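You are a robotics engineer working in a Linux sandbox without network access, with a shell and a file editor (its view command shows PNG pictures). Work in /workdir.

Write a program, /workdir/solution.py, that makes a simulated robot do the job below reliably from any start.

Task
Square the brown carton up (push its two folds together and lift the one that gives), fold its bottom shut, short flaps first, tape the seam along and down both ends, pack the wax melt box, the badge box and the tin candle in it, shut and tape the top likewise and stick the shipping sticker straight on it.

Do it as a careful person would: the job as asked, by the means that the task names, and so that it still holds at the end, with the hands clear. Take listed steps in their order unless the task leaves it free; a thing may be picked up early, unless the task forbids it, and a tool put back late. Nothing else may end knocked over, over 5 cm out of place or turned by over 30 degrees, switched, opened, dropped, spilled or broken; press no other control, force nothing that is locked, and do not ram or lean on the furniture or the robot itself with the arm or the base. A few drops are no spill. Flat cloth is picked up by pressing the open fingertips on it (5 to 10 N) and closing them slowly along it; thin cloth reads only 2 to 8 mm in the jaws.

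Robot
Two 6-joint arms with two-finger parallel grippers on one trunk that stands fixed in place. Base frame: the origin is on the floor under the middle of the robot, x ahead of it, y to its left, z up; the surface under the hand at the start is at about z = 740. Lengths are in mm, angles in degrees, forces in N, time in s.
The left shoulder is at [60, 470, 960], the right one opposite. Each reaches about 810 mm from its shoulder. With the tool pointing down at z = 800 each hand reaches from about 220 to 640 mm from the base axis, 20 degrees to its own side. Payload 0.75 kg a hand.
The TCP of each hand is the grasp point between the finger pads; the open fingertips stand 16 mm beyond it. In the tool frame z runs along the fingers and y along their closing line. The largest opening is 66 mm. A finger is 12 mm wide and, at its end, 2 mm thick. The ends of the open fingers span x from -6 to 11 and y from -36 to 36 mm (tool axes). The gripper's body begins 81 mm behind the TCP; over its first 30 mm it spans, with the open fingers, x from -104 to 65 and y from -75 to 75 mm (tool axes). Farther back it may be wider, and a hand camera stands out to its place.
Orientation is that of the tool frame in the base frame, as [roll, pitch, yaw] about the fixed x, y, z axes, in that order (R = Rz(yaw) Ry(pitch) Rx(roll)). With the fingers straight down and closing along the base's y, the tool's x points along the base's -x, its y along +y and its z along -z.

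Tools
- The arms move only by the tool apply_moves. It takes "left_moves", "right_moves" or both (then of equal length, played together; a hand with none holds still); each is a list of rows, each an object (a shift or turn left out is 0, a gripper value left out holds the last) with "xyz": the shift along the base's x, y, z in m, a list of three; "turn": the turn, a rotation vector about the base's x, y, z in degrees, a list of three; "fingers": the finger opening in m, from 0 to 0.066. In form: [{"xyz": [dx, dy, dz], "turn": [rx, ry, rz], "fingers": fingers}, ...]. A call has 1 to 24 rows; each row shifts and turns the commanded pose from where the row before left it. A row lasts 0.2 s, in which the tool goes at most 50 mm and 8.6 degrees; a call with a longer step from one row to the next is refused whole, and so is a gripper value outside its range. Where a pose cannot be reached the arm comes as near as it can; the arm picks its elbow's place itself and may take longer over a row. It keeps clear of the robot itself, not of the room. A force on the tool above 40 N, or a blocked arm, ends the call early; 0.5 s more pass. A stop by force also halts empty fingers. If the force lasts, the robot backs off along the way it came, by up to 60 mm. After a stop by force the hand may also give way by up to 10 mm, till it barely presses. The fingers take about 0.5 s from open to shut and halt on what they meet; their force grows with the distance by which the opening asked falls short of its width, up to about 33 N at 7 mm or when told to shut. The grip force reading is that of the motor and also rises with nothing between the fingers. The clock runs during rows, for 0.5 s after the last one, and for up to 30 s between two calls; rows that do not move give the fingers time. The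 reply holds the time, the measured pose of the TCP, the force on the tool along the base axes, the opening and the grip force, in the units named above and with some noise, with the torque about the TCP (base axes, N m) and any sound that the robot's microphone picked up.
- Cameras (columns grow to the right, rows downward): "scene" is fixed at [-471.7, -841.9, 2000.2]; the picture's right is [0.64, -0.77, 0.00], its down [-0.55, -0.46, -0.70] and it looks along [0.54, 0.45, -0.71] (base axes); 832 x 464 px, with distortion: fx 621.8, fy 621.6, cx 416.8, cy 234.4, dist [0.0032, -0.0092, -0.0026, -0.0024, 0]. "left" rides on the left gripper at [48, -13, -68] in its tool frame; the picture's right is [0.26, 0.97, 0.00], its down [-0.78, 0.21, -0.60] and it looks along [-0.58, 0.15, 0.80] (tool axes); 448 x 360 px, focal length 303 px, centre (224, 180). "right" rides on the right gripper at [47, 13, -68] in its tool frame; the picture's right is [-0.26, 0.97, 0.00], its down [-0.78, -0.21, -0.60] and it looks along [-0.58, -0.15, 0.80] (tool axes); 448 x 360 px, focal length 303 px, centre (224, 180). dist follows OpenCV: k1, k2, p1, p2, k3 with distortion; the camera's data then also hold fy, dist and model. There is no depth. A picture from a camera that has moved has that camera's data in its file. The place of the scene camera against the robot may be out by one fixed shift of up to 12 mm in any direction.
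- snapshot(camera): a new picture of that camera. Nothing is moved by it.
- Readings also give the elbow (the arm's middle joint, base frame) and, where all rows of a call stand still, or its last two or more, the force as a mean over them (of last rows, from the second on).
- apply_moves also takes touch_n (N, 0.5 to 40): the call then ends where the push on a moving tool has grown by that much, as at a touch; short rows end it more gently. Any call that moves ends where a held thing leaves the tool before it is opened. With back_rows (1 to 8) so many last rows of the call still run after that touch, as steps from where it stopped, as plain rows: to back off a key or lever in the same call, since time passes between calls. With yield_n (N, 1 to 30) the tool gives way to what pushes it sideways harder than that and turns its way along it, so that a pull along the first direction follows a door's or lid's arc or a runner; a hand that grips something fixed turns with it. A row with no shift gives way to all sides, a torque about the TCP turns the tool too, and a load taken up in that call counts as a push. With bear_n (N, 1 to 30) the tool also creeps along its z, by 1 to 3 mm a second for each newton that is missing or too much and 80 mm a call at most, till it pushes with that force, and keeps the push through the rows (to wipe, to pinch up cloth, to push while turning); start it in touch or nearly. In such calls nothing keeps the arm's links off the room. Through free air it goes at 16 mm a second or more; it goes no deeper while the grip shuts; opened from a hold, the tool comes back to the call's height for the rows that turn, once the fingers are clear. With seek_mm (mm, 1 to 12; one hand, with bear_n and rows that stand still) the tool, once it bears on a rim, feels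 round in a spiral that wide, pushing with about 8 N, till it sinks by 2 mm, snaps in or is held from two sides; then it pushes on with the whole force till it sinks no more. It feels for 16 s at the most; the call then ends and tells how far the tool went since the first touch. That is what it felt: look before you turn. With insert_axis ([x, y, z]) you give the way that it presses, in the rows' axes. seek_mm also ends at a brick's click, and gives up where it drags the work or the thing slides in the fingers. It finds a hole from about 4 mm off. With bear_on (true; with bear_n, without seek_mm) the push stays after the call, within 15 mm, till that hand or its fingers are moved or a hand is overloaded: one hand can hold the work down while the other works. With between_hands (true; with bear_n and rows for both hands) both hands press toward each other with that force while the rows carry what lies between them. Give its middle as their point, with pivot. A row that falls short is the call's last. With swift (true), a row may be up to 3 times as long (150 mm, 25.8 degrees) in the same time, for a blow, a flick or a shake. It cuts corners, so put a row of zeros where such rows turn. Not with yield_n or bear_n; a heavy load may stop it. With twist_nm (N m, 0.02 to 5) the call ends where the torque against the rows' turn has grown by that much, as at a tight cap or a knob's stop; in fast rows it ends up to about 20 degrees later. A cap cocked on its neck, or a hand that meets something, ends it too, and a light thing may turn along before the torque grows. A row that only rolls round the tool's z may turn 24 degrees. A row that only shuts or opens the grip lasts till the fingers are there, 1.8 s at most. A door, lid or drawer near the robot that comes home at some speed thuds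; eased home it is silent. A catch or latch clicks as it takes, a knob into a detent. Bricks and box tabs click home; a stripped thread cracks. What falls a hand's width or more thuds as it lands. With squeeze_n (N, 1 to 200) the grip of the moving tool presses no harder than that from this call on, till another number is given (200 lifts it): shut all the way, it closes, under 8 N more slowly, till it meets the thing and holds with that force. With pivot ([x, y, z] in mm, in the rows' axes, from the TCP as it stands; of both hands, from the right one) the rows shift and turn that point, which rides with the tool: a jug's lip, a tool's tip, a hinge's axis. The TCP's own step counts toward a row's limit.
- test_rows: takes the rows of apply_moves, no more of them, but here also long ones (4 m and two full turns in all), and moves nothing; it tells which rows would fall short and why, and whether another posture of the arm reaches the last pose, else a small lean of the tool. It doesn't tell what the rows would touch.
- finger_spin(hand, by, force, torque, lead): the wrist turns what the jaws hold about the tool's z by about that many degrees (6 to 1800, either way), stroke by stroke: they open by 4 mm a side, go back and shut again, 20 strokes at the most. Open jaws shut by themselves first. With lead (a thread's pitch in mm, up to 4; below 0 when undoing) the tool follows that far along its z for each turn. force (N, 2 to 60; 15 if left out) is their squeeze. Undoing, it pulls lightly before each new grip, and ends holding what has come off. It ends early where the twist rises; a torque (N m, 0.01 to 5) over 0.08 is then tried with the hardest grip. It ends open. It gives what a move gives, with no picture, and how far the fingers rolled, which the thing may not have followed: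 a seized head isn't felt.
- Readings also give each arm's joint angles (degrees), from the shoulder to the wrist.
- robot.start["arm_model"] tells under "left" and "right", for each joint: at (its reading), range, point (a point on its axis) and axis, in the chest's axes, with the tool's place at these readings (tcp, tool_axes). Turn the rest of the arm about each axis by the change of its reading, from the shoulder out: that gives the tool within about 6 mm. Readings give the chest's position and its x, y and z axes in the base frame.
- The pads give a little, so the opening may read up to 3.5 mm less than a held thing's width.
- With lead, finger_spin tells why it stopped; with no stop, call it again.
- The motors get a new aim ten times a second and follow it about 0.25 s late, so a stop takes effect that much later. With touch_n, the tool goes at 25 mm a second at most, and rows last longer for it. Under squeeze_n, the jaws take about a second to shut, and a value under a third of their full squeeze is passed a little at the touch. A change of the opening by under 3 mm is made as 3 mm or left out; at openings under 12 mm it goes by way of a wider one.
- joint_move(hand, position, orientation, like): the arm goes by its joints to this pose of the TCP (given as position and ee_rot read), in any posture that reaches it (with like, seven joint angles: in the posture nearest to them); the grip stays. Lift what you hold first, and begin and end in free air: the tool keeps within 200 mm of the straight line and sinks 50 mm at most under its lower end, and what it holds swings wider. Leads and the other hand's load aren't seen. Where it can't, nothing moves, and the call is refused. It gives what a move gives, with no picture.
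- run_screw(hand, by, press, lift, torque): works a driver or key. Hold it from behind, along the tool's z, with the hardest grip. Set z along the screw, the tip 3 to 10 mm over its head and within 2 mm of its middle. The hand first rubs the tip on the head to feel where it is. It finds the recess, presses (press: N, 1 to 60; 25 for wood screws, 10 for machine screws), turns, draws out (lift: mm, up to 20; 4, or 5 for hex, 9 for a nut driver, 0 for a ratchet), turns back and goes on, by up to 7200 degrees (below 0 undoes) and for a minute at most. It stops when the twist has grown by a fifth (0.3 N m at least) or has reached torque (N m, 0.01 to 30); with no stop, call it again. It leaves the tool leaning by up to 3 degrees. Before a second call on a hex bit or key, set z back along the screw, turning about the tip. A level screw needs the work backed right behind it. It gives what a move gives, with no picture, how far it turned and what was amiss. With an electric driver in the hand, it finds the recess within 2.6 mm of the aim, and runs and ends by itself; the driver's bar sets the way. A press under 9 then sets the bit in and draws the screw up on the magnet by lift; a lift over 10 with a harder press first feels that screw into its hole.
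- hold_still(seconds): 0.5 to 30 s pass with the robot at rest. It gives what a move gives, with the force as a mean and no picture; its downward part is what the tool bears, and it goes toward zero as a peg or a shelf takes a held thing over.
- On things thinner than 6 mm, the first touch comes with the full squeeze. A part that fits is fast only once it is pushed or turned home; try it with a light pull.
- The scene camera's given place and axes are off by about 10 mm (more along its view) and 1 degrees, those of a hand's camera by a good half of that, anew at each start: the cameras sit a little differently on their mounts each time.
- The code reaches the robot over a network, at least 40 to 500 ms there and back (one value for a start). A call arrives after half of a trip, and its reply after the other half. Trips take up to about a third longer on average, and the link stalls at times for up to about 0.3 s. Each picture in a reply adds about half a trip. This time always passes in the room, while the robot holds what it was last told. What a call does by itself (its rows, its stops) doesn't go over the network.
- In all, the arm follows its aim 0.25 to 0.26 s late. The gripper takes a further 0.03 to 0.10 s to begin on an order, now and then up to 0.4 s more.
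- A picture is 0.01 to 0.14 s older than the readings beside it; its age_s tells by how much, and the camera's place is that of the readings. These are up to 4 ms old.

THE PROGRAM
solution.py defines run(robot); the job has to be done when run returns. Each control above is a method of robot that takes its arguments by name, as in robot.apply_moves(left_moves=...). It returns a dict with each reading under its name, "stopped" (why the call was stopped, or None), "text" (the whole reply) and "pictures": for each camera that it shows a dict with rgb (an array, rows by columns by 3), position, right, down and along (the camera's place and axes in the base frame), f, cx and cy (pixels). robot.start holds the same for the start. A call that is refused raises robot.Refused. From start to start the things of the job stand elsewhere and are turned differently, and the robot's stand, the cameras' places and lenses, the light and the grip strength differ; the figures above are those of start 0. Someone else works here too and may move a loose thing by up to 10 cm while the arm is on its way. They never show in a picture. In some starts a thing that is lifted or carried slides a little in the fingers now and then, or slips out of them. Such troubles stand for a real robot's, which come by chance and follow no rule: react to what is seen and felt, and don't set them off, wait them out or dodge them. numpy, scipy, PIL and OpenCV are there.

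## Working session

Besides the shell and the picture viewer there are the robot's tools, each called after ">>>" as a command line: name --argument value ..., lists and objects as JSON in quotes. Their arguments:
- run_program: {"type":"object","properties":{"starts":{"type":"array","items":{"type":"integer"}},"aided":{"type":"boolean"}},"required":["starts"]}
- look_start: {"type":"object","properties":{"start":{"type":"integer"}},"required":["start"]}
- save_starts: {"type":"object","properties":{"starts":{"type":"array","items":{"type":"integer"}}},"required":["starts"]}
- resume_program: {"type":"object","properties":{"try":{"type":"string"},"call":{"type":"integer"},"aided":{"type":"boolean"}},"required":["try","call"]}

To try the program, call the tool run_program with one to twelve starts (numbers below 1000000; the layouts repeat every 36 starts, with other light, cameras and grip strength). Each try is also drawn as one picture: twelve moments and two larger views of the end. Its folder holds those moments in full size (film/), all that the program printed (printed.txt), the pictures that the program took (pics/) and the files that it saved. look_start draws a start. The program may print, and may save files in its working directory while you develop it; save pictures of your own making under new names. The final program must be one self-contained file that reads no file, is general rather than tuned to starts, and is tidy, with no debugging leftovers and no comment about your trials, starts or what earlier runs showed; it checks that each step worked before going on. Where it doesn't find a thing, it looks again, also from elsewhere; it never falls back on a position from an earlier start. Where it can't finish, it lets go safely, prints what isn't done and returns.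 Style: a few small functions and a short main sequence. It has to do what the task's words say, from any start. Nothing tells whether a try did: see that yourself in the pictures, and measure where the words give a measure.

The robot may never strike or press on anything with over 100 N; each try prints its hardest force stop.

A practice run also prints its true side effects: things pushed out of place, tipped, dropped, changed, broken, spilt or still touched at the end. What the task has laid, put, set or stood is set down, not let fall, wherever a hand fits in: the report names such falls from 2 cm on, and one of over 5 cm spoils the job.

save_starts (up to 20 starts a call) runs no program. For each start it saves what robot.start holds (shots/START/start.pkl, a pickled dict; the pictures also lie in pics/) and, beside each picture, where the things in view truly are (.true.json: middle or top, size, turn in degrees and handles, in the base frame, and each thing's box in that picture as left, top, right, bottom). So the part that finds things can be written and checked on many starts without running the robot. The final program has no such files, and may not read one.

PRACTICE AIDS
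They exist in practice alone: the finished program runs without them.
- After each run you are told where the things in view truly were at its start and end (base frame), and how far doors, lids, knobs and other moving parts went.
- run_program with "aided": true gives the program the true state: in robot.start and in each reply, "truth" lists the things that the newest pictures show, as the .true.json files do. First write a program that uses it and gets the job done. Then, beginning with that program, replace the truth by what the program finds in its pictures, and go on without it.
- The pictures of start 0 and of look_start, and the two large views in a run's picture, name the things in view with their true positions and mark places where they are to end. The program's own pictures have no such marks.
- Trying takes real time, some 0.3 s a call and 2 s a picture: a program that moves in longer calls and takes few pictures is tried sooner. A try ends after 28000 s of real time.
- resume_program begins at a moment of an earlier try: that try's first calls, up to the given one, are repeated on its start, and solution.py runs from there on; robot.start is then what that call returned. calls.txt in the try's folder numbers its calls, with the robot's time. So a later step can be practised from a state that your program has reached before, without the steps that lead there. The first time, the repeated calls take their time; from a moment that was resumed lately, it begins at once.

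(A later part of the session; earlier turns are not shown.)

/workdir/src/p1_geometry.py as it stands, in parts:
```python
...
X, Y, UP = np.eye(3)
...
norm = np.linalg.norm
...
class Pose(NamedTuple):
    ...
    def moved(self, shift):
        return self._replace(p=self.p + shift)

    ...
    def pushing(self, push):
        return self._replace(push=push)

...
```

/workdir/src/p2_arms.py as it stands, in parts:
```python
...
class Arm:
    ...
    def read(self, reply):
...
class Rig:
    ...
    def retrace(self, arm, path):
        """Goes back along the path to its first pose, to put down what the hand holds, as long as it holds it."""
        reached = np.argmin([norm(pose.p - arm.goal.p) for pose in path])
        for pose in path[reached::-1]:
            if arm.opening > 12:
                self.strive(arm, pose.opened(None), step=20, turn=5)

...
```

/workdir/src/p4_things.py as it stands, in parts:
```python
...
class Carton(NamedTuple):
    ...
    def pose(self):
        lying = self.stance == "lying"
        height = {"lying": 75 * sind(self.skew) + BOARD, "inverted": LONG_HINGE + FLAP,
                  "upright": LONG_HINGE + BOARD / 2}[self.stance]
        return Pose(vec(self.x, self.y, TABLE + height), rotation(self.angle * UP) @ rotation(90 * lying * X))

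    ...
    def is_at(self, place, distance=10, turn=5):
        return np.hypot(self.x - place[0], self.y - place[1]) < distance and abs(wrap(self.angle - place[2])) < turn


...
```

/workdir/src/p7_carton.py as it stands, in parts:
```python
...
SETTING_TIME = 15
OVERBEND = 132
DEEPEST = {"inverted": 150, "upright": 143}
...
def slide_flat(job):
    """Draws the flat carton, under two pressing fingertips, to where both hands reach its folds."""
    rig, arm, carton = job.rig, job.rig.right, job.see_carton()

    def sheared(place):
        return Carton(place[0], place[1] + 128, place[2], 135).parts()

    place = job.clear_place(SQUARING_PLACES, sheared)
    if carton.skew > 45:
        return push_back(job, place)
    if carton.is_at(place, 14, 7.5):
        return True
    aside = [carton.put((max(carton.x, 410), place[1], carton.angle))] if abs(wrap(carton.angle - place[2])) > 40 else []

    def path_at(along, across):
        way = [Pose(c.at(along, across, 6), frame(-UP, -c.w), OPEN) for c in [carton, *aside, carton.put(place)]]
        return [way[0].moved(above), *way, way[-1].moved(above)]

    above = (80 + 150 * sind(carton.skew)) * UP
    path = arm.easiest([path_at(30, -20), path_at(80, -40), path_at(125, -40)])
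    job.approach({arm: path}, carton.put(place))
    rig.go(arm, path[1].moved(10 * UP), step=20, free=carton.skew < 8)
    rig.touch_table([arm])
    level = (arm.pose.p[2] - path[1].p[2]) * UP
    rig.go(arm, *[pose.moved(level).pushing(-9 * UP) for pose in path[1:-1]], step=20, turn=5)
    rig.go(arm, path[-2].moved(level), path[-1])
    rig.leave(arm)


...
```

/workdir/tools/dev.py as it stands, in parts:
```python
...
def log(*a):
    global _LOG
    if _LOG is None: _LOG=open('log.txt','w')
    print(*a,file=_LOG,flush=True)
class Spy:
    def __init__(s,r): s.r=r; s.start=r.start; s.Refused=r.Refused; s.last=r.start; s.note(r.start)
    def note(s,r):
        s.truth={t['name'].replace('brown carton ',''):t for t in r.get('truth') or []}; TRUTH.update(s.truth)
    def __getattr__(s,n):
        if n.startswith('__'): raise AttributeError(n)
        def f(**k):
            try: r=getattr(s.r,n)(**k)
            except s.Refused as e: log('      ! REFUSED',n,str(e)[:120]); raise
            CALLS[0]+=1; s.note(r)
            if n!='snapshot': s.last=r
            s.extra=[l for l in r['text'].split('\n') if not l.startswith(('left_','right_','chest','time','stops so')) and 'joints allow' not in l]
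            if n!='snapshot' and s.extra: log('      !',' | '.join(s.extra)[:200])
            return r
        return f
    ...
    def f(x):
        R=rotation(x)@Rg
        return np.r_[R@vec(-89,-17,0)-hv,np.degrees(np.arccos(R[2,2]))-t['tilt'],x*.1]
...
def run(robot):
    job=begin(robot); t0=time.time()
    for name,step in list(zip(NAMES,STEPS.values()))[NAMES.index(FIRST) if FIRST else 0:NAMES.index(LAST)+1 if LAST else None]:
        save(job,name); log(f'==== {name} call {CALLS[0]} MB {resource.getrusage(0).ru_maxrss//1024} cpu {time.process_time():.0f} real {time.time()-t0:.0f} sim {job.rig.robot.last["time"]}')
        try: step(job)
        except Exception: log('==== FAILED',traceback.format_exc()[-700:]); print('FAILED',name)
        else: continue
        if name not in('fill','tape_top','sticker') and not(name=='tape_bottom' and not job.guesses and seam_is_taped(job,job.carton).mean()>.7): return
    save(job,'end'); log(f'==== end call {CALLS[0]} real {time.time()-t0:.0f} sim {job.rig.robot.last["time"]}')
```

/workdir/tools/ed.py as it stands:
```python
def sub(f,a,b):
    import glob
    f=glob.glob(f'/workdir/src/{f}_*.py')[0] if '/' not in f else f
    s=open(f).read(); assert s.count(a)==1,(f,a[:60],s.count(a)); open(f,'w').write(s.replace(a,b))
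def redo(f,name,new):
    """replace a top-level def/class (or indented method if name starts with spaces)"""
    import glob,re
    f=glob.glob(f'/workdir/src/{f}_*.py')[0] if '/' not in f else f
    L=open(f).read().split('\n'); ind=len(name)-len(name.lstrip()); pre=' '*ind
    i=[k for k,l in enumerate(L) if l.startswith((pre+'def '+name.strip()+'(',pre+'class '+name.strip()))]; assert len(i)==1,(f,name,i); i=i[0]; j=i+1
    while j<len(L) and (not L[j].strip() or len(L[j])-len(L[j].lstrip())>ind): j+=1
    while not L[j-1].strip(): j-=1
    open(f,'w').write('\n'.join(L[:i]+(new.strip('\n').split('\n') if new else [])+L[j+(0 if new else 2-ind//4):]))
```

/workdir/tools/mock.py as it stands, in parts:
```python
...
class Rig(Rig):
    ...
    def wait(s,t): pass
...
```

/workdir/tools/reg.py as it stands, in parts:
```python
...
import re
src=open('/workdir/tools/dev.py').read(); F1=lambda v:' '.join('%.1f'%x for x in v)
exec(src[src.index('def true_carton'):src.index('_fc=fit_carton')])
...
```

```bash
cd /workdir; cat > /tmp/e.py <<'EOF'
exec(open('tools/ed.py').read())
sub('p7','OVERBEND = 132','OVERBEND = 129')
sub('p7','    if carton.is_at(place, 14, 7.5):\n        return True\n    aside','    if any(carton.is_at(place + turn * UP, 14, 7.5) for turn in (0, 3)):\n        return True\n    aside')
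sub('p7','pose.moved(level).pushing(-9 * UP)','pose.moved(level).pushing(-13 * UP)')
sub('p2','        reached = np.argmin([norm(pose.p - arm.goal.p) for pose in path])\n','        self.wait(1.5)\n        reached = np.argmin([norm(pose.p - arm.goal.p) for pose in path])\n')
EOF
python3 /tmp/e.py; grep -n 'def is_at' -A4 src/p4_things.py
python3 - <<'EOF'
s=open('/workdir/tools/dev.py').read()
if 'class Cap' not in s:
    s=s.replace("class Spy:","class Cap(BaseException): pass\nclass Spy:")
    s=s.replace("        def f(**k):\n            try: r=getattr","        def f(**k):\n            if CALLS[0]>1250: raise Cap()\n            try: r=getattr")
    s=s.replace("        try: step(job)\n        except Exception:","        try: step(job)\n        except Cap: log('==== CAPPED'); print('CAPPED',name); return\n        except Exception:")
    open('/workdir/tools/dev.py','w').write(s)
EOF
grep -n Cap tools/dev.py; tools/bd; time python3 tools/mock.py 7 | tail -5
```

```text
256:    def is_at(self, place, distance=10, turn=5):
257-        return np.hypot(self.x - place[0], self.y - place[1]) < distance and abs(wrap(self.angle - place[2])) < turn
258-
259-
260-def fit_carton(views, guesses):
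10:class Cap(BaseException): pass
18:            if CALLS[0]>1250: raise Cap()
173:        except Cap: log('==== CAPPED'); print('CAPPED',name); return
7 4s 
    turn_over place [ 330 -170    2] 0  
    shift place [ 330 -170    2] 0 
real	0m4.743s
user	0m4.712s
sys	0m0.096s
```

>>> run_program --starts '[1,2,4,6,7,9,10,11,12,15,23,34]' --aided true

```text
start 1: the program ran to its end; ended at 1947 s after 1186 calls; force stops 0; side effects: none; picture: runs/094_start1/film.png
truly, at the start (base frame, mm): brown carton middle [478.0, -95.0, 742.0], turned -95.0 degrees; wax melt box middle [263.0, -47.0, 756.0], turned -89.0 degrees; brown carton inside top [434.0, -91.0, 818.0], turned -95.0 degrees; badge box middle [343.0, 236.0, 754.0], turned -71.0 degrees; tin candle middle [316.0, 120.0, 758.0], turned -171.0 degrees; shipping sticker middle [466.0, 189.0, 815.0], turned -69.0 degrees; label feeder middle [490.0, 198.0, 777.0], turned -69.0 degrees; brown carton front bottom flap middle [390.0, -87.0, 742.0], turned to 0.0 degrees (shut 90.0, open 0.0); brown carton left bottom flap middle [397.0, -58.0, 748.0], turned to 0.0 degrees (shut 90.0, open 0.0); brown carton back bottom flap middle [376.0, -237.0, 751.0], turned to 0.0 degrees (shut 90.0, open 0.0); brown carton left wall middle [481.0, -65.0, 748.0], turned to 2.0 degrees (shut 90.0, open 0.0); brown carton back wall middle [465.0, -245.0, 751.0], turned to 178.0 degrees (shut 90.0, open 0.0); brown carton left top flap middle [566.0, -73.0, 748.0], turned to 0.0 degrees (shut 90.0, open 0.0); brown carton front top flap middle [567.0, -103.0, 742.0], turned to 0.0 degrees (shut 90.0, open 0.0); brown carton back top flap middle [553.0, -253.0, 751.0], turned to 0.0 degrees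 (shut 90.0, open 0.0)
truly, at the end (base frame, mm): brown carton middle [402.0, -186.0, 866.0], turned 5.0 degrees; wax melt box middle [270.0, 328.0, 756.0], turned 0.0 degrees; brown carton inside top [395.0, -109.0, 911.0], turned 5.0 degrees; badge box middle [343.0, 236.0, 754.0], turned -71.0 degrees; tin candle middle [263.0, 186.0, 758.0], turned 100.0 degrees; shipping sticker middle [466.0, 189.0, 815.0], turned -69.0 degrees; red tape gun middle [474.0, -491.0, 767.0], turned -173.0 degrees; brown carton front bottom flap middle [398.0, -147.0, 917.0], turned to 89.6 degrees (shut 90.0, open 0.0); label feeder middle [490.0, 198.0, 777.0], turned -69.0 degrees; brown carton left bottom flap middle [330.0, -116.0, 913.0], turned to 90.0 degrees (shut 90.0, open 0.0); brown carton back wall middle [395.0, -32.0, 866.0], turned to 92.5 degrees (shut 90.0, open 0.0); brown carton back bottom flap middle [398.0, -70.0, 917.0], turned to 90.3 degrees (shut 90.0, open 0.0); brown carton left wall middle [292.0, -118.0, 866.0], turned to 87.5 degrees (shut 90.0, open 0.0); brown carton front top flap middle [402.0, -185.0, 778.0], turned to 1.0 degrees (shut 90.0, open 0.0); brown carton right bottom flap middle [467.0, -101.0, 913.0], turned to 90.0 degrees (shut 90.0, open 0.0); brown carton back top flap middle [395.0, -32.0, 778.0], turned to -0.4 degrees (shut 90.0, open 0.0)
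truly, parts that move: brown carton front bottom flap turns from 90 (shut) to 0 (open) degrees: 0 at the start, -0.1 to 90.3 on the way, 89.6 at the end; brown carton left bottom flap turns from 90 (shut) to 0 (open) degrees: 0 at the start, 0 to 145.3 on the way, 90 at the end; brown carton back bottom flap turns from 90 (shut) to 0 (open) degrees: 0 at the start, -13.6 to 90.3 on the way, 90.3 at the end; brown carton left wall turns from 90 (shut) to 0 (open) degrees: 2 at the start, 2 to 132 on the way, 87.5 at the end; brown carton back wall turns from 90 (shut) to 0 (open) degrees: 178 at the start, 48 to 178 on the way, 92.5 at the end; brown carton left top flap turns from 90 (shut) to 0 (open) degrees: 0 at the start, 0 to 0 on the way, -0 at the end; brown carton front top flap turns from 90 (shut) to 0 (open) degrees: 0 at the start, 0 to 1.3 on the way, 1 at the end; brown carton back top flap turns from 90 (shut) to 0 (open) degrees: 0 at the start, -2.8 to 3.7 on the way, -0.4 at the end
FAILED tape_bottom

start 2: the program ran to its end; ended at 664 s after 457 calls; force stops 0; side effects: none; picture: runs/094_start2/film.png
truly, at the start (base frame, mm): wax melt box middle [347.0, 303.0, 756.0], turned -123.0 degrees; brown carton inside top [416.0, -90.0, 818.0], turned -90.0 degrees; badge box middle [337.0, 145.0, 754.0], turned 98.0 degrees; tin candle middle [448.0, 152.0, 758.0], turned -129.0 degrees; shipping sticker middle [539.0, 179.0, 815.0], turned -92.0 degrees; label feeder middle [565.0, 177.0, 777.0], turned -92.0 degrees; brown carton left bottom flap middle [375.0, -60.0, 748.0], turned to 0.0 degrees (shut 90.0, open 0.0); brown carton front bottom flap middle [371.0, -90.0, 742.0], turned to 0.0 degrees (shut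 90.0, open 0.0); brown carton back bottom flap middle [372.0, -240.0, 751.0], turned to 0.0 degrees (shut 90.0, open 0.0); brown carton left wall middle [460.0, -60.0, 748.0], turned to 2.0 degrees (shut 90.0, open 0.0); brown carton right bottom flap middle [376.0, -270.0, 744.0], turned to -0.0 degrees (shut 90.0, open 0.0); brown carton back wall middle [461.0, -240.0, 751.0], turned to 178.0 degrees (shut 90.0, open 0.0); brown carton right wall middle [461.0, -270.0, 744.0], turned to 2.0 degrees (shut 90.0, open 0.0); brown carton left top flap middle [545.0, -60.0, 748.0], turned to 0.0 degrees (shut 90.0, open 0.0); brown carton front top flap middle [549.0, -90.0, 742.0], turned to 0.0 degrees (shut 90.0, open 0.0); brown carton back top flap middle [550.0, -240.0, 751.0], turned to 0.0 degrees (shut 90.0, open 0.0)
truly, at the end (base frame, mm): brown carton middle [363.0, -78.0, 742.0], turned -90.0 degrees; wax melt box middle [347.0, 303.0, 756.0], turned -123.0 degrees; brown carton inside top [318.0, -79.0, 819.0], turned -90.0 degrees; badge box middle [336.0, 191.0, 754.0], turned -1.0 degrees; tin candle middle [444.0, 186.0, 758.0], turned -132.0 degrees; shipping sticker middle [539.0, 179.0, 815.0], turned -92.0 degrees; brown carton back wall middle [364.0, -207.0, 823.0], turned to 148.8 degrees (shut 90.0, open 0.0); brown carton back bottom flap middle [275.0, -207.0, 824.0], turned to -0.5 degrees (shut 90.0, open 0.0); brown carton right wall middle [364.0, -249.0, 781.0], turned to 31.2 degrees (shut 90.0, open 0.0); brown carton back top flap middle [453.0, -206.0, 823.0], turned to -0.3 degrees (shut 90.0, open 0.0); brown carton right bottom flap middle [279.0, -249.0, 781.0], turned to 0.6 degrees (shut 90.0, open 0.0); brown carton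 right top flap middle [449.0, -248.0, 781.0], turned to 0.3 degrees (shut 90.0, open 0.0); label feeder middle [565.0, 177.0, 777.0], turned -92.0 degrees; brown carton left wall middle [363.0, -37.0, 784.0], turned to 31.2 degrees (shut 90.0, open 0.0); brown carton left bottom flap middle [278.0, -37.0, 784.0], turned to 0.5 degrees (shut 90.0, open 0.0); brown carton left top flap middle [448.0, -36.0, 784.0], turned to 0.5 degrees (shut 90.0, open 0.0)
truly, parts that move: brown carton left bottom flap turns from 90 (shut) to 0 (open) degrees: 0 at the start, 0 to 0.5 on the way, 0.5 at the end; brown carton front bottom flap turns from 90 (shut) to 0 (open) degrees: 0 at the start, 0 to 0.9 on the way, -0 at the end; brown carton back bottom flap turns from 90 (shut) to 0 (open) degrees: 0 at the start, -0.8 to 0.2 on the way, -0.5 at the end; brown carton left wall turns from 90 (shut) to 0 (open) degrees: 2 at the start, 2 to 87.3 on the way, 31.2 at the end; brown carton right bottom flap turns from 90 (shut) to 0 (open) degrees: -0 at the start, -0 to 1.1 on the way, 0.6 at the end; brown carton back wall turns from 90 (shut) to 0 (open) degrees: 178 at the start, 92.7 to 178 on the way, 148.8 at the end; brown carton right wall turns from 90 (shut) to 0 (open) degrees: 2 at the start, 2 to 87.3 on the way, 31.2 at the end; brown carton left top flap turns from 90 (shut) to 0 (open) degrees: 0 at the start, 0 to 0.6 on the way, 0.5 at the end
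FAILED erect

start 4: the program ran to its end; ended at 1319 s after 762 calls; force stops 0; side effects: none; picture: runs/094_start4/film.png
truly, at the start (base frame, mm): wax melt box middle [264.0, 142.0, 756.0], turned -134.0 degrees; brown carton inside top [230.0, -124.0, 818.0], turned -76.0 degrees; badge box middle [471.0, -49.0, 754.0], turned 121.0 degrees; tin candle middle [383.0, 108.0, 758.0], turned 173.0 degrees; shipping sticker middle [471.0, 233.0, 815.0], turned -74.0 degrees; brown carton back top flap middle [397.0, -236.0, 751.0], turned to 0.0 degrees (shut 90.0, open 0.0); label feeder middle [495.0, 240.0, 777.0], turned -74.0 degrees; brown carton back wall middle [311.0, -258.0, 751.0], turned to 178.0 degrees (shut 90.0, open 0.0); brown carton right top flap middle [401.0, -266.0, 744.0], turned to -0.0 degrees (shut 90.0, open 0.0); brown carton front top flap middle [360.0, -91.0, 742.0], turned to 0.0 degrees (shut 90.0, open 0.0); brown carton right wall middle [319.0, -287.0, 744.0], turned to 2.0 degrees (shut 90.0, open 0.0); brown carton left top flap middle [348.0, -62.0, 748.0], turned to 0.0 degrees (shut 90.0, open 0.0); brown carton left wall middle [266.0, -84.0, 748.0], turned to 2.0 degrees (shut 90.0, open 0.0); brown carton back bottom flap middle [225.0, -280.0, 751.0], turned to 0.0 degrees (shut 90.0, open 0.0); brown carton right bottom flap middle [236.0, -308.0, 744.0], turned to -0.0 degrees (shut 90.0, open 0.0); brown carton front bottom flap middle [188.0, -135.0, 742.0], turned to 0.0 degrees (shut 90.0, open 0.0)
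truly, at the end (base frame, mm): brown carton middle [363.0, -217.0, 792.0], turned 179.0 degrees; shipping sticker middle [377.0, -116.0, 845.0], turned -95.0 degrees; red tape gun middle [480.0, -539.0, 769.0], turned 10.0 degrees; label feeder middle [495.0, 240.0, 777.0], turned -74.0 degrees; brown carton front top flap middle [363.0, -179.0, 843.0], turned to 90.2 degrees (shut 90.0, open 0.0); brown carton back top flap middle [360.0, -101.0, 843.0], turned to 90.3 degrees (shut 90.0, open 0.0); brown carton left top flap middle [430.0, -142.0, 839.0], turned to 90.0 degrees (shut 90.0, open 0.0); brown carton back wall middle [361.0, -63.0, 792.0], turned to 91.5 degrees (shut 90.0, open 0.0); brown carton right top flap middle [293.0, -138.0, 839.0], turned to 90.0 degrees (shut 90.0, open 0.0); brown carton left wall middle [469.0, -141.0, 792.0], turned to 88.5 degrees (shut 90.0, open 0.0); brown carton right wall middle [255.0, -138.0, 792.0], turned to 88.5 degrees (shut 90.0, open 0.0)
truly, parts that move: brown carton back top flap turns from 90 (shut) to 0 (open) degrees: 0 at the start, -68.1 to 90.3 on the way, 90.3 at the end; brown carton back wall turns from 90 (shut) to 0 (open) degrees: 178 at the start, 47.4 to 178 on the way, 91.5 at the end; brown carton right top flap turns from 90 (shut) to 0 (open) degrees: -0 at the start, -0 to 144.9 on the way, 90 at the end; brown carton front top flap turns from 90 (shut) to 0 (open) degrees: 0 at the start, -68.7 to 90.3 on the way, 90.2 at the end; brown carton right wall turns from 90 (shut) to 0 (open) degrees: 2 at the start, 2 to 132.6 on the way, 88.5 at the end; brown carton left top flap turns from 90 (shut) to 0 (open) degrees: 0 at the start, 0 to 140.2 on the way, 90 at the end; brown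 carton left wall turns from 90 (shut) to 0 (open) degrees: 2 at the start, 2 to 132.6 on the way, 88.5 at the end; brown carton back bottom flap turns from 90 (shut) to 0 (open) degrees: 0 at the start, -10.9 to 90.3 on the way, 90 at the end

start 6: the program ran to its end; ended at 1237 s after 721 calls; force stops 0; side effects: none; picture: runs/094_start6/film.png
truly, at the start (base frame, mm): brown carton middle [408.0, -111.0, 742.0], turned -105.0 degrees; wax melt box middle [328.0, 72.0, 756.0], turned -12.0 degrees; brown carton inside top [365.0, -99.0, 818.0], turned -105.0 degrees; badge box middle [301.0, 276.0, 754.0], turned -18.0 degrees; tin candle middle [336.0, 186.0, 758.0], turned -23.0 degrees; shipping sticker middle [442.0, 207.0, 815.0], turned -104.0 degrees; brown carton left bottom flap middle [334.0, -59.0, 748.0], turned to 0.0 degrees (shut 90.0, open 0.0); brown carton front bottom flap middle [323.0, -87.0, 742.0], turned to 0.0 degrees (shut 90.0, open 0.0); brown carton left wall middle [416.0, -82.0, 748.0], turned to 2.0 degrees (shut 90.0, open 0.0); brown carton back bottom flap middle [283.0, -232.0, 751.0], turned to 0.0 degrees (shut 90.0, open 0.0); brown carton back wall middle [368.0, -256.0, 751.0], turned to 178.0 degrees (shut 90.0, open 0.0); brown carton right bottom flap middle [278.0, -262.0, 744.0], turned to -0.0 degrees (shut 90.0, open 0.0); brown carton right wall middle [360.0, -285.0, 744.0], turned to 2.0 degrees (shut 90.0, open 0.0); brown carton left top flap middle [498.0, -105.0, 748.0], turned to 0.0 degrees (shut 90.0, open 0.0); brown carton front top flap middle [494.0, -135.0, 742.0], turned to 0.0 degrees (shut 90.0, open 0.0); brown carton back top flap middle [454.0, -279.0, 751.0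], turned to 0.0 degrees (shut 90.0, open 0.0)
truly, at the end (base frame, mm): brown carton middle [374.0, -186.0, 792.0], turned 179.0 degrees; shipping sticker middle [388.0, -84.0, 846.0], turned -91.0 degrees; red tape gun middle [394.0, -549.0, 769.0], turned 10.0 degrees; label feeder middle [468.0, 201.0, 777.0], turned -104.0 degrees; brown carton front top flap middle [375.0, -148.0, 843.0], turned to 90.2 degrees (shut 90.0, open 0.0); brown carton back top flap middle [372.0, -71.0, 843.0], turned to 90.3 degrees (shut 90.0, open 0.0); brown carton back wall middle [373.0, -32.0, 792.0], turned to 91.8 degrees (shut 90.0, open 0.0); brown carton left top flap middle [442.0, -112.0, 839.0], turned to 90.0 degrees (shut 90.0, open 0.0); brown carton right top flap middle [305.0, -107.0, 839.0], turned to 90.0 degrees (shut 90.0, open 0.0); brown carton left wall middle [480.0, -112.0, 792.0], turned to 88.2 degrees (shut 90.0, open 0.0); brown carton right wall middle [267.0, -107.0, 792.0], turned to 88.2 degrees (shut 90.0, open 0.0)
truly, parts that move: brown carton left bottom flap turns from 90 (shut) to 0 (open) degrees: 0 at the start, 0 to 144.5 on the way, 89.7 at the end; brown carton front bottom flap turns from 90 (shut) to 0 (open) degrees: 0 at the start, 0 to 90.3 on the way, 90 at the end; brown carton left wall turns from 90 (shut) to 0 (open) degrees: 2 at the start, 2 to 132.1 on the way, 88.2 at the end; brown carton back bottom flap turns from 90 (shut) to 0 (open) degrees: 0 at the start, -13.9 to 90.3 on the way, 90 at the end; brown carton back wall turns from 90 (shut) to 0 (open) degrees: 178 at the start, 47.9 to 178 on the way, 91.8 at the end; brown carton right bottom flap turns from 90 (shut) to 0 (open) degrees: -0 at the start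, -0 to 146.1 on the way, 89.7 at the end; brown carton right wall turns from 90 (shut) to 0 (open) degrees: 2 at the start, 2 to 132.1 on the way, 88.2 at the end; brown carton left top flap turns from 90 (shut) to 0 (open) degrees: 0 at the start, 0 to 141.1 on the way, 90 at the end

start 7: the program ran to its end; ended at 1222 s after 776 calls; force stops 0; side effects: none; picture: runs/094_start7/film.png
truly, at the start (base frame, mm): brown carton middle [341.0, -198.0, 742.0], turned -76.0 degrees; wax melt box middle [359.0, -6.0, 756.0], turned -37.0 degrees; brown carton inside top [298.0, -210.0, 818.0], turned -76.0 degrees; badge box middle [331.0, 99.0, 754.0], turned -168.0 degrees; tin candle middle [223.0, -14.0, 758.0], turned -96.0 degrees; shipping sticker middle [446.0, 142.0, 815.0], turned -72.0 degrees; brown carton back top flap middle [464.0, -321.0, 751.0], turned to 0.0 degrees (shut 90.0, open 0.0); brown carton back wall middle [378.0, -344.0, 751.0], turned to 178.0 degrees (shut 90.0, open 0.0); label feeder middle [470.0, 150.0, 777.0], turned -72.0 degrees; brown carton back bottom flap middle [292.0, -366.0, 751.0], turned to 0.0 degrees (shut 90.0, open 0.0); brown carton front top flap middle [427.0, -176.0, 742.0], turned to 0.0 degrees (shut 90.0, open 0.0); leaflet middle [698.0, -257.0, 873.0], turned -90.0 degrees; brown carton left top flap middle [416.0, -148.0, 748.0], turned to 0.0 degrees (shut 90.0, open 0.0); brown carton left wall middle [333.0, -169.0, 748.0], turned to 2.0 degrees (shut 90.0, open 0.0); brown carton front bottom flap middle [255.0, -221.0, 742.0], turned to 0.0 degrees (shut 90.0, open 0.0); brown carton left bottom flap middle [251.0, -190.0, 748.0], turned to 0.0 degrees (shut 90.0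, open 0.0)
truly, at the end (base frame, mm): brown carton middle [370.0, -185.0, 792.0], turned 178.0 degrees; shipping sticker middle [386.0, -75.0, 845.0], turned -94.0 degrees; red tape gun middle [379.0, -635.0, 769.0], turned 7.0 degrees; label feeder middle [470.0, 150.0, 777.0], turned -72.0 degrees; brown carton back top flap middle [370.0, -69.0, 843.0], turned to 90.3 degrees (shut 90.0, open 0.0); brown carton back wall middle [371.0, -31.0, 792.0], turned to 91.7 degrees (shut 90.0, open 0.0); brown carton right top flap middle [302.0, -104.0, 839.0], turned to 90.0 degrees (shut 90.0, open 0.0); brown carton left top flap middle [439.0, -112.0, 839.0], turned to 90.0 degrees (shut 90.0, open 0.0); brown carton front top flap middle [371.0, -147.0, 843.0], turned to 90.2 degrees (shut 90.0, open 0.0); brown carton right wall middle [264.0, -104.0, 792.0], turned to 88.3 degrees (shut 90.0, open 0.0)
truly, parts that move: brown carton back top flap turns from 90 (shut) to 0 (open) degrees: 0 at the start, -66.6 to 90.3 on the way, 90.3 at the end; brown carton back wall turns from 90 (shut) to 0 (open) degrees: 178 at the start, 47.5 to 178 on the way, 91.7 at the end; brown carton back bottom flap turns from 90 (shut) to 0 (open) degrees: 0 at the start, -14.1 to 90.3 on the way, 90 at the end; brown carton front top flap turns from 90 (shut) to 0 (open) degrees: 0 at the start, -72.4 to 90.3 on the way, 90.2 at the end; brown carton left top flap turns from 90 (shut) to 0 (open) degrees: 0 at the start, 0 to 141.1 on the way, 90 at the end; brown carton left wall turns from 90 (shut) to 0 (open) degrees: 2 at the start, 2 to 132.5 on the way, 88.3 at the end; brown carton front bottom flap turns from 90 (shut) to 0 (open) degrees: 0 at the start, 0 to 90.3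 on the way, 90 at the end; brown carton left bottom flap turns from 90 (shut) to 0 (open) degrees: 0 at the start, 0 to 145.1 on the way, 89.7 at the end

start 9: the program ran to its end; ended at 1727 s after 1208 calls; force stops 0; side effects: none; picture: runs/094_start9/film.png
truly, at the start (base frame, mm): brown carton middle [384.0, -265.0, 742.0], turned -57.0 degrees; wax melt box middle [256.0, -58.0, 756.0], turned 140.0 degrees; brown carton inside top [347.0, -290.0, 818.0], turned -57.0 degrees; badge box middle [369.0, 148.0, 754.0], turned 106.0 degrees; tin candle middle [551.0, -142.0, 758.0], turned -18.0 degrees; shipping sticker middle [482.0, 53.0, 815.0], turned -74.0 degrees; brown carton left bottom flap middle [296.0, -287.0, 748.0], turned to 0.0 degrees (shut 90.0, open 0.0); brown carton front bottom flap middle [310.0, -314.0, 742.0], turned to 0.0 degrees (shut 90.0, open 0.0); brown carton back bottom flap middle [392.0, -439.0, 751.0], turned to 0.0 degrees (shut 90.0, open 0.0); brown carton left wall middle [367.0, -240.0, 748.0], turned to 2.0 degrees (shut 90.0, open 0.0); brown carton back wall middle [467.0, -390.0, 751.0], turned to 178.0 degrees (shut 90.0, open 0.0); brown carton left top flap middle [438.0, -193.0, 748.0], turned to 0.0 degrees (shut 90.0, open 0.0); brown carton front top flap middle [458.0, -216.0, 742.0], turned to 0.0 degrees (shut 90.0, open 0.0); brown carton back top flap middle [541.0, -341.0, 751.0], turned to 0.0 degrees (shut 90.0, open 0.0); red tape gun middle [402.0, -680.0, 769.0], turned -16.0 degrees; gift tray middle [359.0, 965.0, 752.0], turned -90.0 degrees
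truly, at the end (base frame, mm): brown carton middle [368.0, -170.0, 792.0], turned 177.0 degrees; shipping sticker middle [387.0, -66.0, 845.0], turned -97.0 degrees; red tape gun middle [404.0, -677.0, 769.0], turned -15.0 degrees; brown carton back top flap middle [370.0, -55.0, 843.0], turned to 90.3 degrees (shut 90.0, open 0.0); brown carton back wall middle [373.0, -17.0, 792.0], turned to 91.5 degrees (shut 90.0, open 0.0); label feeder middle [507.0, 61.0, 777.0], turned -74.0 degrees; brown carton right top flap middle [302.0, -89.0, 839.0], turned to 90.0 degrees (shut 90.0, open 0.0); brown carton left top flap middle [439.0, -98.0, 839.0], turned to 90.0 degrees (shut 90.0, open 0.0); brown carton front top flap middle [370.0, -132.0, 843.0], turned to 90.2 degrees (shut 90.0, open 0.0); brown carton right wall middle [264.0, -88.0, 792.0], turned to 88.5 degrees (shut 90.0, open 0.0); brown carton left wall middle [477.0, -99.0, 792.0], turned to 88.5 degrees (shut 90.0, open 0.0)
truly, parts that move: brown carton left bottom flap turns from 90 (shut) to 0 (open) degrees: 0 at the start, 0 to 144.5 on the way, 89.7 at the end; brown carton front bottom flap turns from 90 (shut) to 0 (open) degrees: 0 at the start, -2.1 to 90.3 on the way, 89.9 at the end; brown carton back bottom flap turns from 90 (shut) to 0 (open) degrees: 0 at the start, -10.6 to 90.3 on the way, 90 at the end; brown carton left wall turns from 90 (shut) to 0 (open) degrees: 2 at the start, 2 to 131.8 on the way, 88.5 at the end; brown carton back wall turns from 90 (shut) to 0 (open) degrees: 178 at the start, 48.2 to 178 on the way, 91.5 at the end; brown carton left top flap turns from 90 (shut) to 0 (open) degrees: 0 at the start, 0 to 140.5 on the way, 90 at the end; brown carton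 front top flap turns from 90 (shut) to 0 (open) degrees: 0 at the start, -69.7 to 90.3 on the way, 90.2 at the end; brown carton back top flap turns from 90 (shut) to 0 (open) degrees: 0 at the start, -69 to 90.3 on the way, 90.3 at the end

start 10: the program ran to its end; ended at 1210 s after 766 calls; force stops 0; side effects: none; picture: runs/094_start10/film.png
truly, at the start (base frame, mm): brown carton middle [311.0, -70.0, 742.0], turned -83.0 degrees; wax melt box middle [373.0, 304.0, 756.0], turned -124.0 degrees; brown carton inside top [266.0, -75.0, 818.0], turned -83.0 degrees; badge box middle [290.0, 162.0, 754.0], turned 60.0 degrees; tin candle middle [398.0, 138.0, 758.0], turned -4.0 degrees; shipping sticker middle [553.0, 149.0, 815.0], turned -91.0 degrees; brown carton left wall middle [307.0, -40.0, 748.0], turned to 2.0 degrees (shut 90.0, open 0.0); brown carton left top flap middle [391.0, -29.0, 748.0], turned to 0.0 degrees (shut 90.0, open 0.0); brown carton front top flap middle [399.0, -58.0, 742.0], turned to 0.0 degrees (shut 90.0, open 0.0); brown carton back wall middle [329.0, -218.0, 751.0], turned to 178.0 degrees (shut 90.0, open 0.0); brown carton left bottom flap middle [223.0, -50.0, 748.0], turned to 0.0 degrees (shut 90.0, open 0.0); brown carton front bottom flap middle [222.0, -81.0, 742.0], turned to 0.0 degrees (shut 90.0, open 0.0); brown carton back top flap middle [418.0, -207.0, 751.0], turned to 0.0 degrees (shut 90.0, open 0.0); brown carton back bottom flap middle [241.0, -229.0, 751.0], turned to 0.0 degrees (shut 90.0, open 0.0); label feeder middle [579.0, 148.0, 777.0], turned -91.0 degrees
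truly, at the end (base frame, mm): shipping sticker middle [383.0, -122.0, 845.0], turned -93.0 degrees; red tape gun middle [423.0, -509.0, 769.0], turned 30.0 degrees; brown carton front top flap middle [366.0, -185.0, 843.0], turned to 90.2 degrees (shut 90.0, open 0.0); brown carton left top flap middle [434.0, -149.0, 839.0], turned to 90.0 degrees (shut 90.0, open 0.0); brown carton right top flap middle [297.0, -144.0, 839.0], turned to 90.0 degrees (shut 90.0, open 0.0); brown carton back top flap middle [364.0, -108.0, 843.0], turned to 90.3 degrees (shut 90.0, open 0.0); brown carton left wall middle [472.0, -149.0, 792.0], turned to 88.6 degrees (shut 90.0, open 0.0); label feeder middle [578.0, 148.0, 777.0], turned -92.0 degrees; brown carton right wall middle [258.0, -144.0, 792.0], turned to 88.6 degrees (shut 90.0, open 0.0); brown carton back wall middle [365.0, -70.0, 792.0], turned to 91.4 degrees (shut 90.0, open 0.0)
truly, parts that move: brown carton left wall turns from 90 (shut) to 0 (open) degrees: 2 at the start, 2 to 133.1 on the way, 88.6 at the end; brown carton left top flap turns from 90 (shut) to 0 (open) degrees: 0 at the start, 0 to 138.7 on the way, 90 at the end; brown carton front top flap turns from 90 (shut) to 0 (open) degrees: 0 at the start, -68.8 to 90.3 on the way, 90.2 at the end; brown carton back wall turns from 90 (shut) to 0 (open) degrees: 178 at the start, 46.9 to 178 on the way, 91.4 at the end; brown carton left bottom flap turns from 90 (shut) to 0 (open) degrees: 0 at the start, 0 to 144.3 on the way, 89.7 at the end; brown carton front bottom flap turns from 90 (shut) to 0 (open) degrees: 0 at the start, 0 to 90.3 on the way, 90 at the end; brown carton back top flap turns from 90 (shut) to 0 (open) degrees: 0 at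 the start, -65.7 to 90.3 on the way, 90.3 at the end; brown carton back bottom flap turns from 90 (shut) to 0 (open) degrees: 0 at the start, -7.1 to 90.3 on the way, 90 at the end

start 11: the program ran to its end; ended at 1283 s after 766 calls; force stops 0; side effects: none; picture: runs/094_start11/film.png
truly, at the start (base frame, mm): brown carton middle [435.0, -78.0, 742.0], turned -103.0 degrees; wax melt box middle [535.0, 113.0, 756.0], turned -17.0 degrees; brown carton inside top [391.0, -69.0, 818.0], turned -103.0 degrees; badge box middle [332.0, 128.0, 754.0], turned -79.0 degrees; tin candle middle [256.0, 244.0, 758.0], turned -15.0 degrees; shipping sticker middle [438.0, 294.0, 815.0], turned -95.0 degrees; label feeder middle [463.0, 291.0, 777.0], turned -95.0 degrees; brown carton left bottom flap middle [358.0, -31.0, 748.0], turned to 0.0 degrees (shut 90.0, open 0.0); brown carton front bottom flap middle [348.0, -59.0, 742.0], turned to 0.0 degrees (shut 90.0, open 0.0); brown carton back bottom flap middle [315.0, -205.0, 751.0], turned to 0.0 degrees (shut 90.0, open 0.0); brown carton right bottom flap middle [313.0, -236.0, 744.0], turned to -0.0 degrees (shut 90.0, open 0.0); brown carton left wall middle [441.0, -49.0, 748.0], turned to 2.0 degrees (shut 90.0, open 0.0); brown carton back wall middle [402.0, -225.0, 751.0], turned to 178.0 degrees (shut 90.0, open 0.0); brown carton right wall middle [396.0, -254.0, 744.0], turned to 2.0 degrees (shut 90.0, open 0.0); brown carton left top flap middle [524.0, -67.0, 748.0], turned to 0.0 degrees (shut 90.0, open 0.0); brown carton front top flap middle [521.0, -98.0, 742.0], turned to 0.0 degrees (shut 90.0, open 0.0)
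truly, at the end (base frame, mm): brown carton middle [375.0, -180.0, 792.0], turned 178.0 degrees; shipping sticker middle [395.0, -77.0, 845.0], turned -92.0 degrees; red tape gun middle [486.0, -477.0, 769.0], turned -4.0 degrees; label feeder middle [463.0, 291.0, 777.0], turned -95.0 degrees; brown carton back top flap middle [374.0, -64.0, 843.0], turned to 90.3 degrees (shut 90.0, open 0.0); brown carton front top flap middle [376.0, -142.0, 843.0], turned to 90.2 degrees (shut 90.0, open 0.0); brown carton back wall middle [375.0, -26.0, 792.0], turned to 91.6 degrees (shut 90.0, open 0.0); brown carton right top flap middle [307.0, -100.0, 839.0], turned to 90.0 degrees (shut 90.0, open 0.0); brown carton left top flap middle [444.0, -106.0, 839.0], turned to 90.0 degrees (shut 90.0, open 0.0); brown carton right wall middle [268.0, -100.0, 792.0], turned to 88.4 degrees (shut 90.0, open 0.0); brown carton left wall middle [482.0, -106.0, 792.0], turned to 88.4 degrees (shut 90.0, open 0.0)
truly, parts that move: brown carton left bottom flap turns from 90 (shut) to 0 (open) degrees: 0 at the start, 0 to 145.1 on the way, 89.7 at the end; brown carton front bottom flap turns from 90 (shut) to 0 (open) degrees: 0 at the start, 0 to 90 on the way, 89.7 at the end; brown carton back bottom flap turns from 90 (shut) to 0 (open) degrees: 0 at the start, -12.6 to 90.3 on the way, 89.9 at the end; brown carton right bottom flap turns from 90 (shut) to 0 (open) degrees: -0 at the start, -0 to 145.8 on the way, 89.7 at the end; brown carton left wall turns from 90 (shut) to 0 (open) degrees: 2 at the start, 2 to 133 on the way, 88.4 at the end; brown carton back wall turns from 90 (shut) to 0 (open) degrees: 178 at the start, 47 to 178 on the way, 91.6 at the end; brown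 carton right wall turns from 90 (shut) to 0 (open) degrees: 2 at the start, 2 to 133 on the way, 88.4 at the end; brown carton left top flap turns from 90 (shut) to 0 (open) degrees: 0 at the start, 0 to 141 on the way, 90 at the end

start 12: the program ran to its end; ended at 1136 s after 734 calls; force stops 0; side effects: none; picture: runs/094_start12/film.png
truly, at the start (base frame, mm): brown carton middle [469.0, -55.0, 742.0], turned -90.0 degrees; wax melt box middle [452.0, 148.0, 756.0], turned -135.0 degrees; brown carton inside top [424.0, -55.0, 818.0], turned -90.0 degrees; badge box middle [344.0, 294.0, 754.0], turned 158.0 degrees; tin candle middle [348.0, 196.0, 758.0], turned 111.0 degrees; shipping sticker middle [554.0, 240.0, 815.0], turned -90.0 degrees; brown carton left bottom flap middle [384.0, -25.0, 748.0], turned to 0.0 degrees (shut 90.0, open 0.0); brown carton front bottom flap middle [380.0, -55.0, 742.0], turned to 0.0 degrees (shut 90.0, open 0.0); label feeder middle [580.0, 240.0, 777.0], turned -90.0 degrees; brown carton back bottom flap middle [380.0, -205.0, 751.0], turned to 0.0 degrees (shut 90.0, open 0.0); brown carton left wall middle [469.0, -25.0, 748.0], turned to 2.0 degrees (shut 90.0, open 0.0); brown carton right bottom flap middle [384.0, -235.0, 744.0], turned to -0.0 degrees (shut 90.0, open 0.0); brown carton back wall middle [469.0, -205.0, 751.0], turned to 178.0 degrees (shut 90.0, open 0.0); brown carton right wall middle [469.0, -235.0, 744.0], turned to 2.0 degrees (shut 90.0, open 0.0); brown carton left top flap middle [554.0, -25.0, 748.0], turned to 0.0 degrees (shut 90.0, open 0.0); brown carton front top flap middle [558.0, -55.0, 742.0], turned to 0.0 degrees (shut 90.0, open 0.0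)
truly, at the end (base frame, mm): brown carton middle [366.0, -185.0, 792.0], turned 179.0 degrees; shipping sticker middle [380.0, -76.0, 845.0], turned -93.0 degrees; red tape gun middle [485.0, -466.0, 769.0], turned 10.0 degrees; brown carton front top flap middle [367.0, -146.0, 843.0], turned to 90.2 degrees (shut 90.0, open 0.0); brown carton back top flap middle [364.0, -69.0, 843.0], turned to 90.3 degrees (shut 90.0, open 0.0); brown carton left top flap middle [434.0, -110.0, 839.0], turned to 90.0 degrees (shut 90.0, open 0.0); brown carton back wall middle [365.0, -31.0, 792.0], turned to 91.7 degrees (shut 90.0, open 0.0); brown carton right top flap middle [297.0, -105.0, 839.0], turned to 90.0 degrees (shut 90.0, open 0.0); label feeder middle [580.0, 240.0, 777.0], turned -90.0 degrees; brown carton left wall middle [472.0, -110.0, 792.0], turned to 88.3 degrees (shut 90.0, open 0.0); brown carton right wall middle [259.0, -105.0, 792.0], turned to 88.3 degrees (shut 90.0, open 0.0)
truly, parts that move: brown carton left bottom flap turns from 90 (shut) to 0 (open) degrees: 0 at the start, 0 to 144.3 on the way, 89.7 at the end; brown carton front bottom flap turns from 90 (shut) to 0 (open) degrees: 0 at the start, 0 to 90.2 on the way, 90 at the end; brown carton back bottom flap turns from 90 (shut) to 0 (open) degrees: 0 at the start, -11.4 to 90.3 on the way, 90 at the end; brown carton left wall turns from 90 (shut) to 0 (open) degrees: 2 at the start, 2 to 132.7 on the way, 88.3 at the end; brown carton right bottom flap turns from 90 (shut) to 0 (open) degrees: -0 at the start, -0 to 146.4 on the way, 89.7 at the end; brown carton back wall turns from 90 (shut) to 0 (open) degrees: 178 at the start, 47.3 to 178 on the way, 91.7 at the end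; brown carton right wall turns from 90 (shut) to 0 (open) degrees: 2 at the start, 2 to 132.7 on the way, 88.3 at the end; brown carton left top flap turns from 90 (shut) to 0 (open) degrees: 0 at the start, 0 to 141.2 on the way, 90 at the end

start 15: the program ran to its end; ended at 829 s after 596 calls; force stops 0; side effects: none; picture: runs/094_start15/film.png
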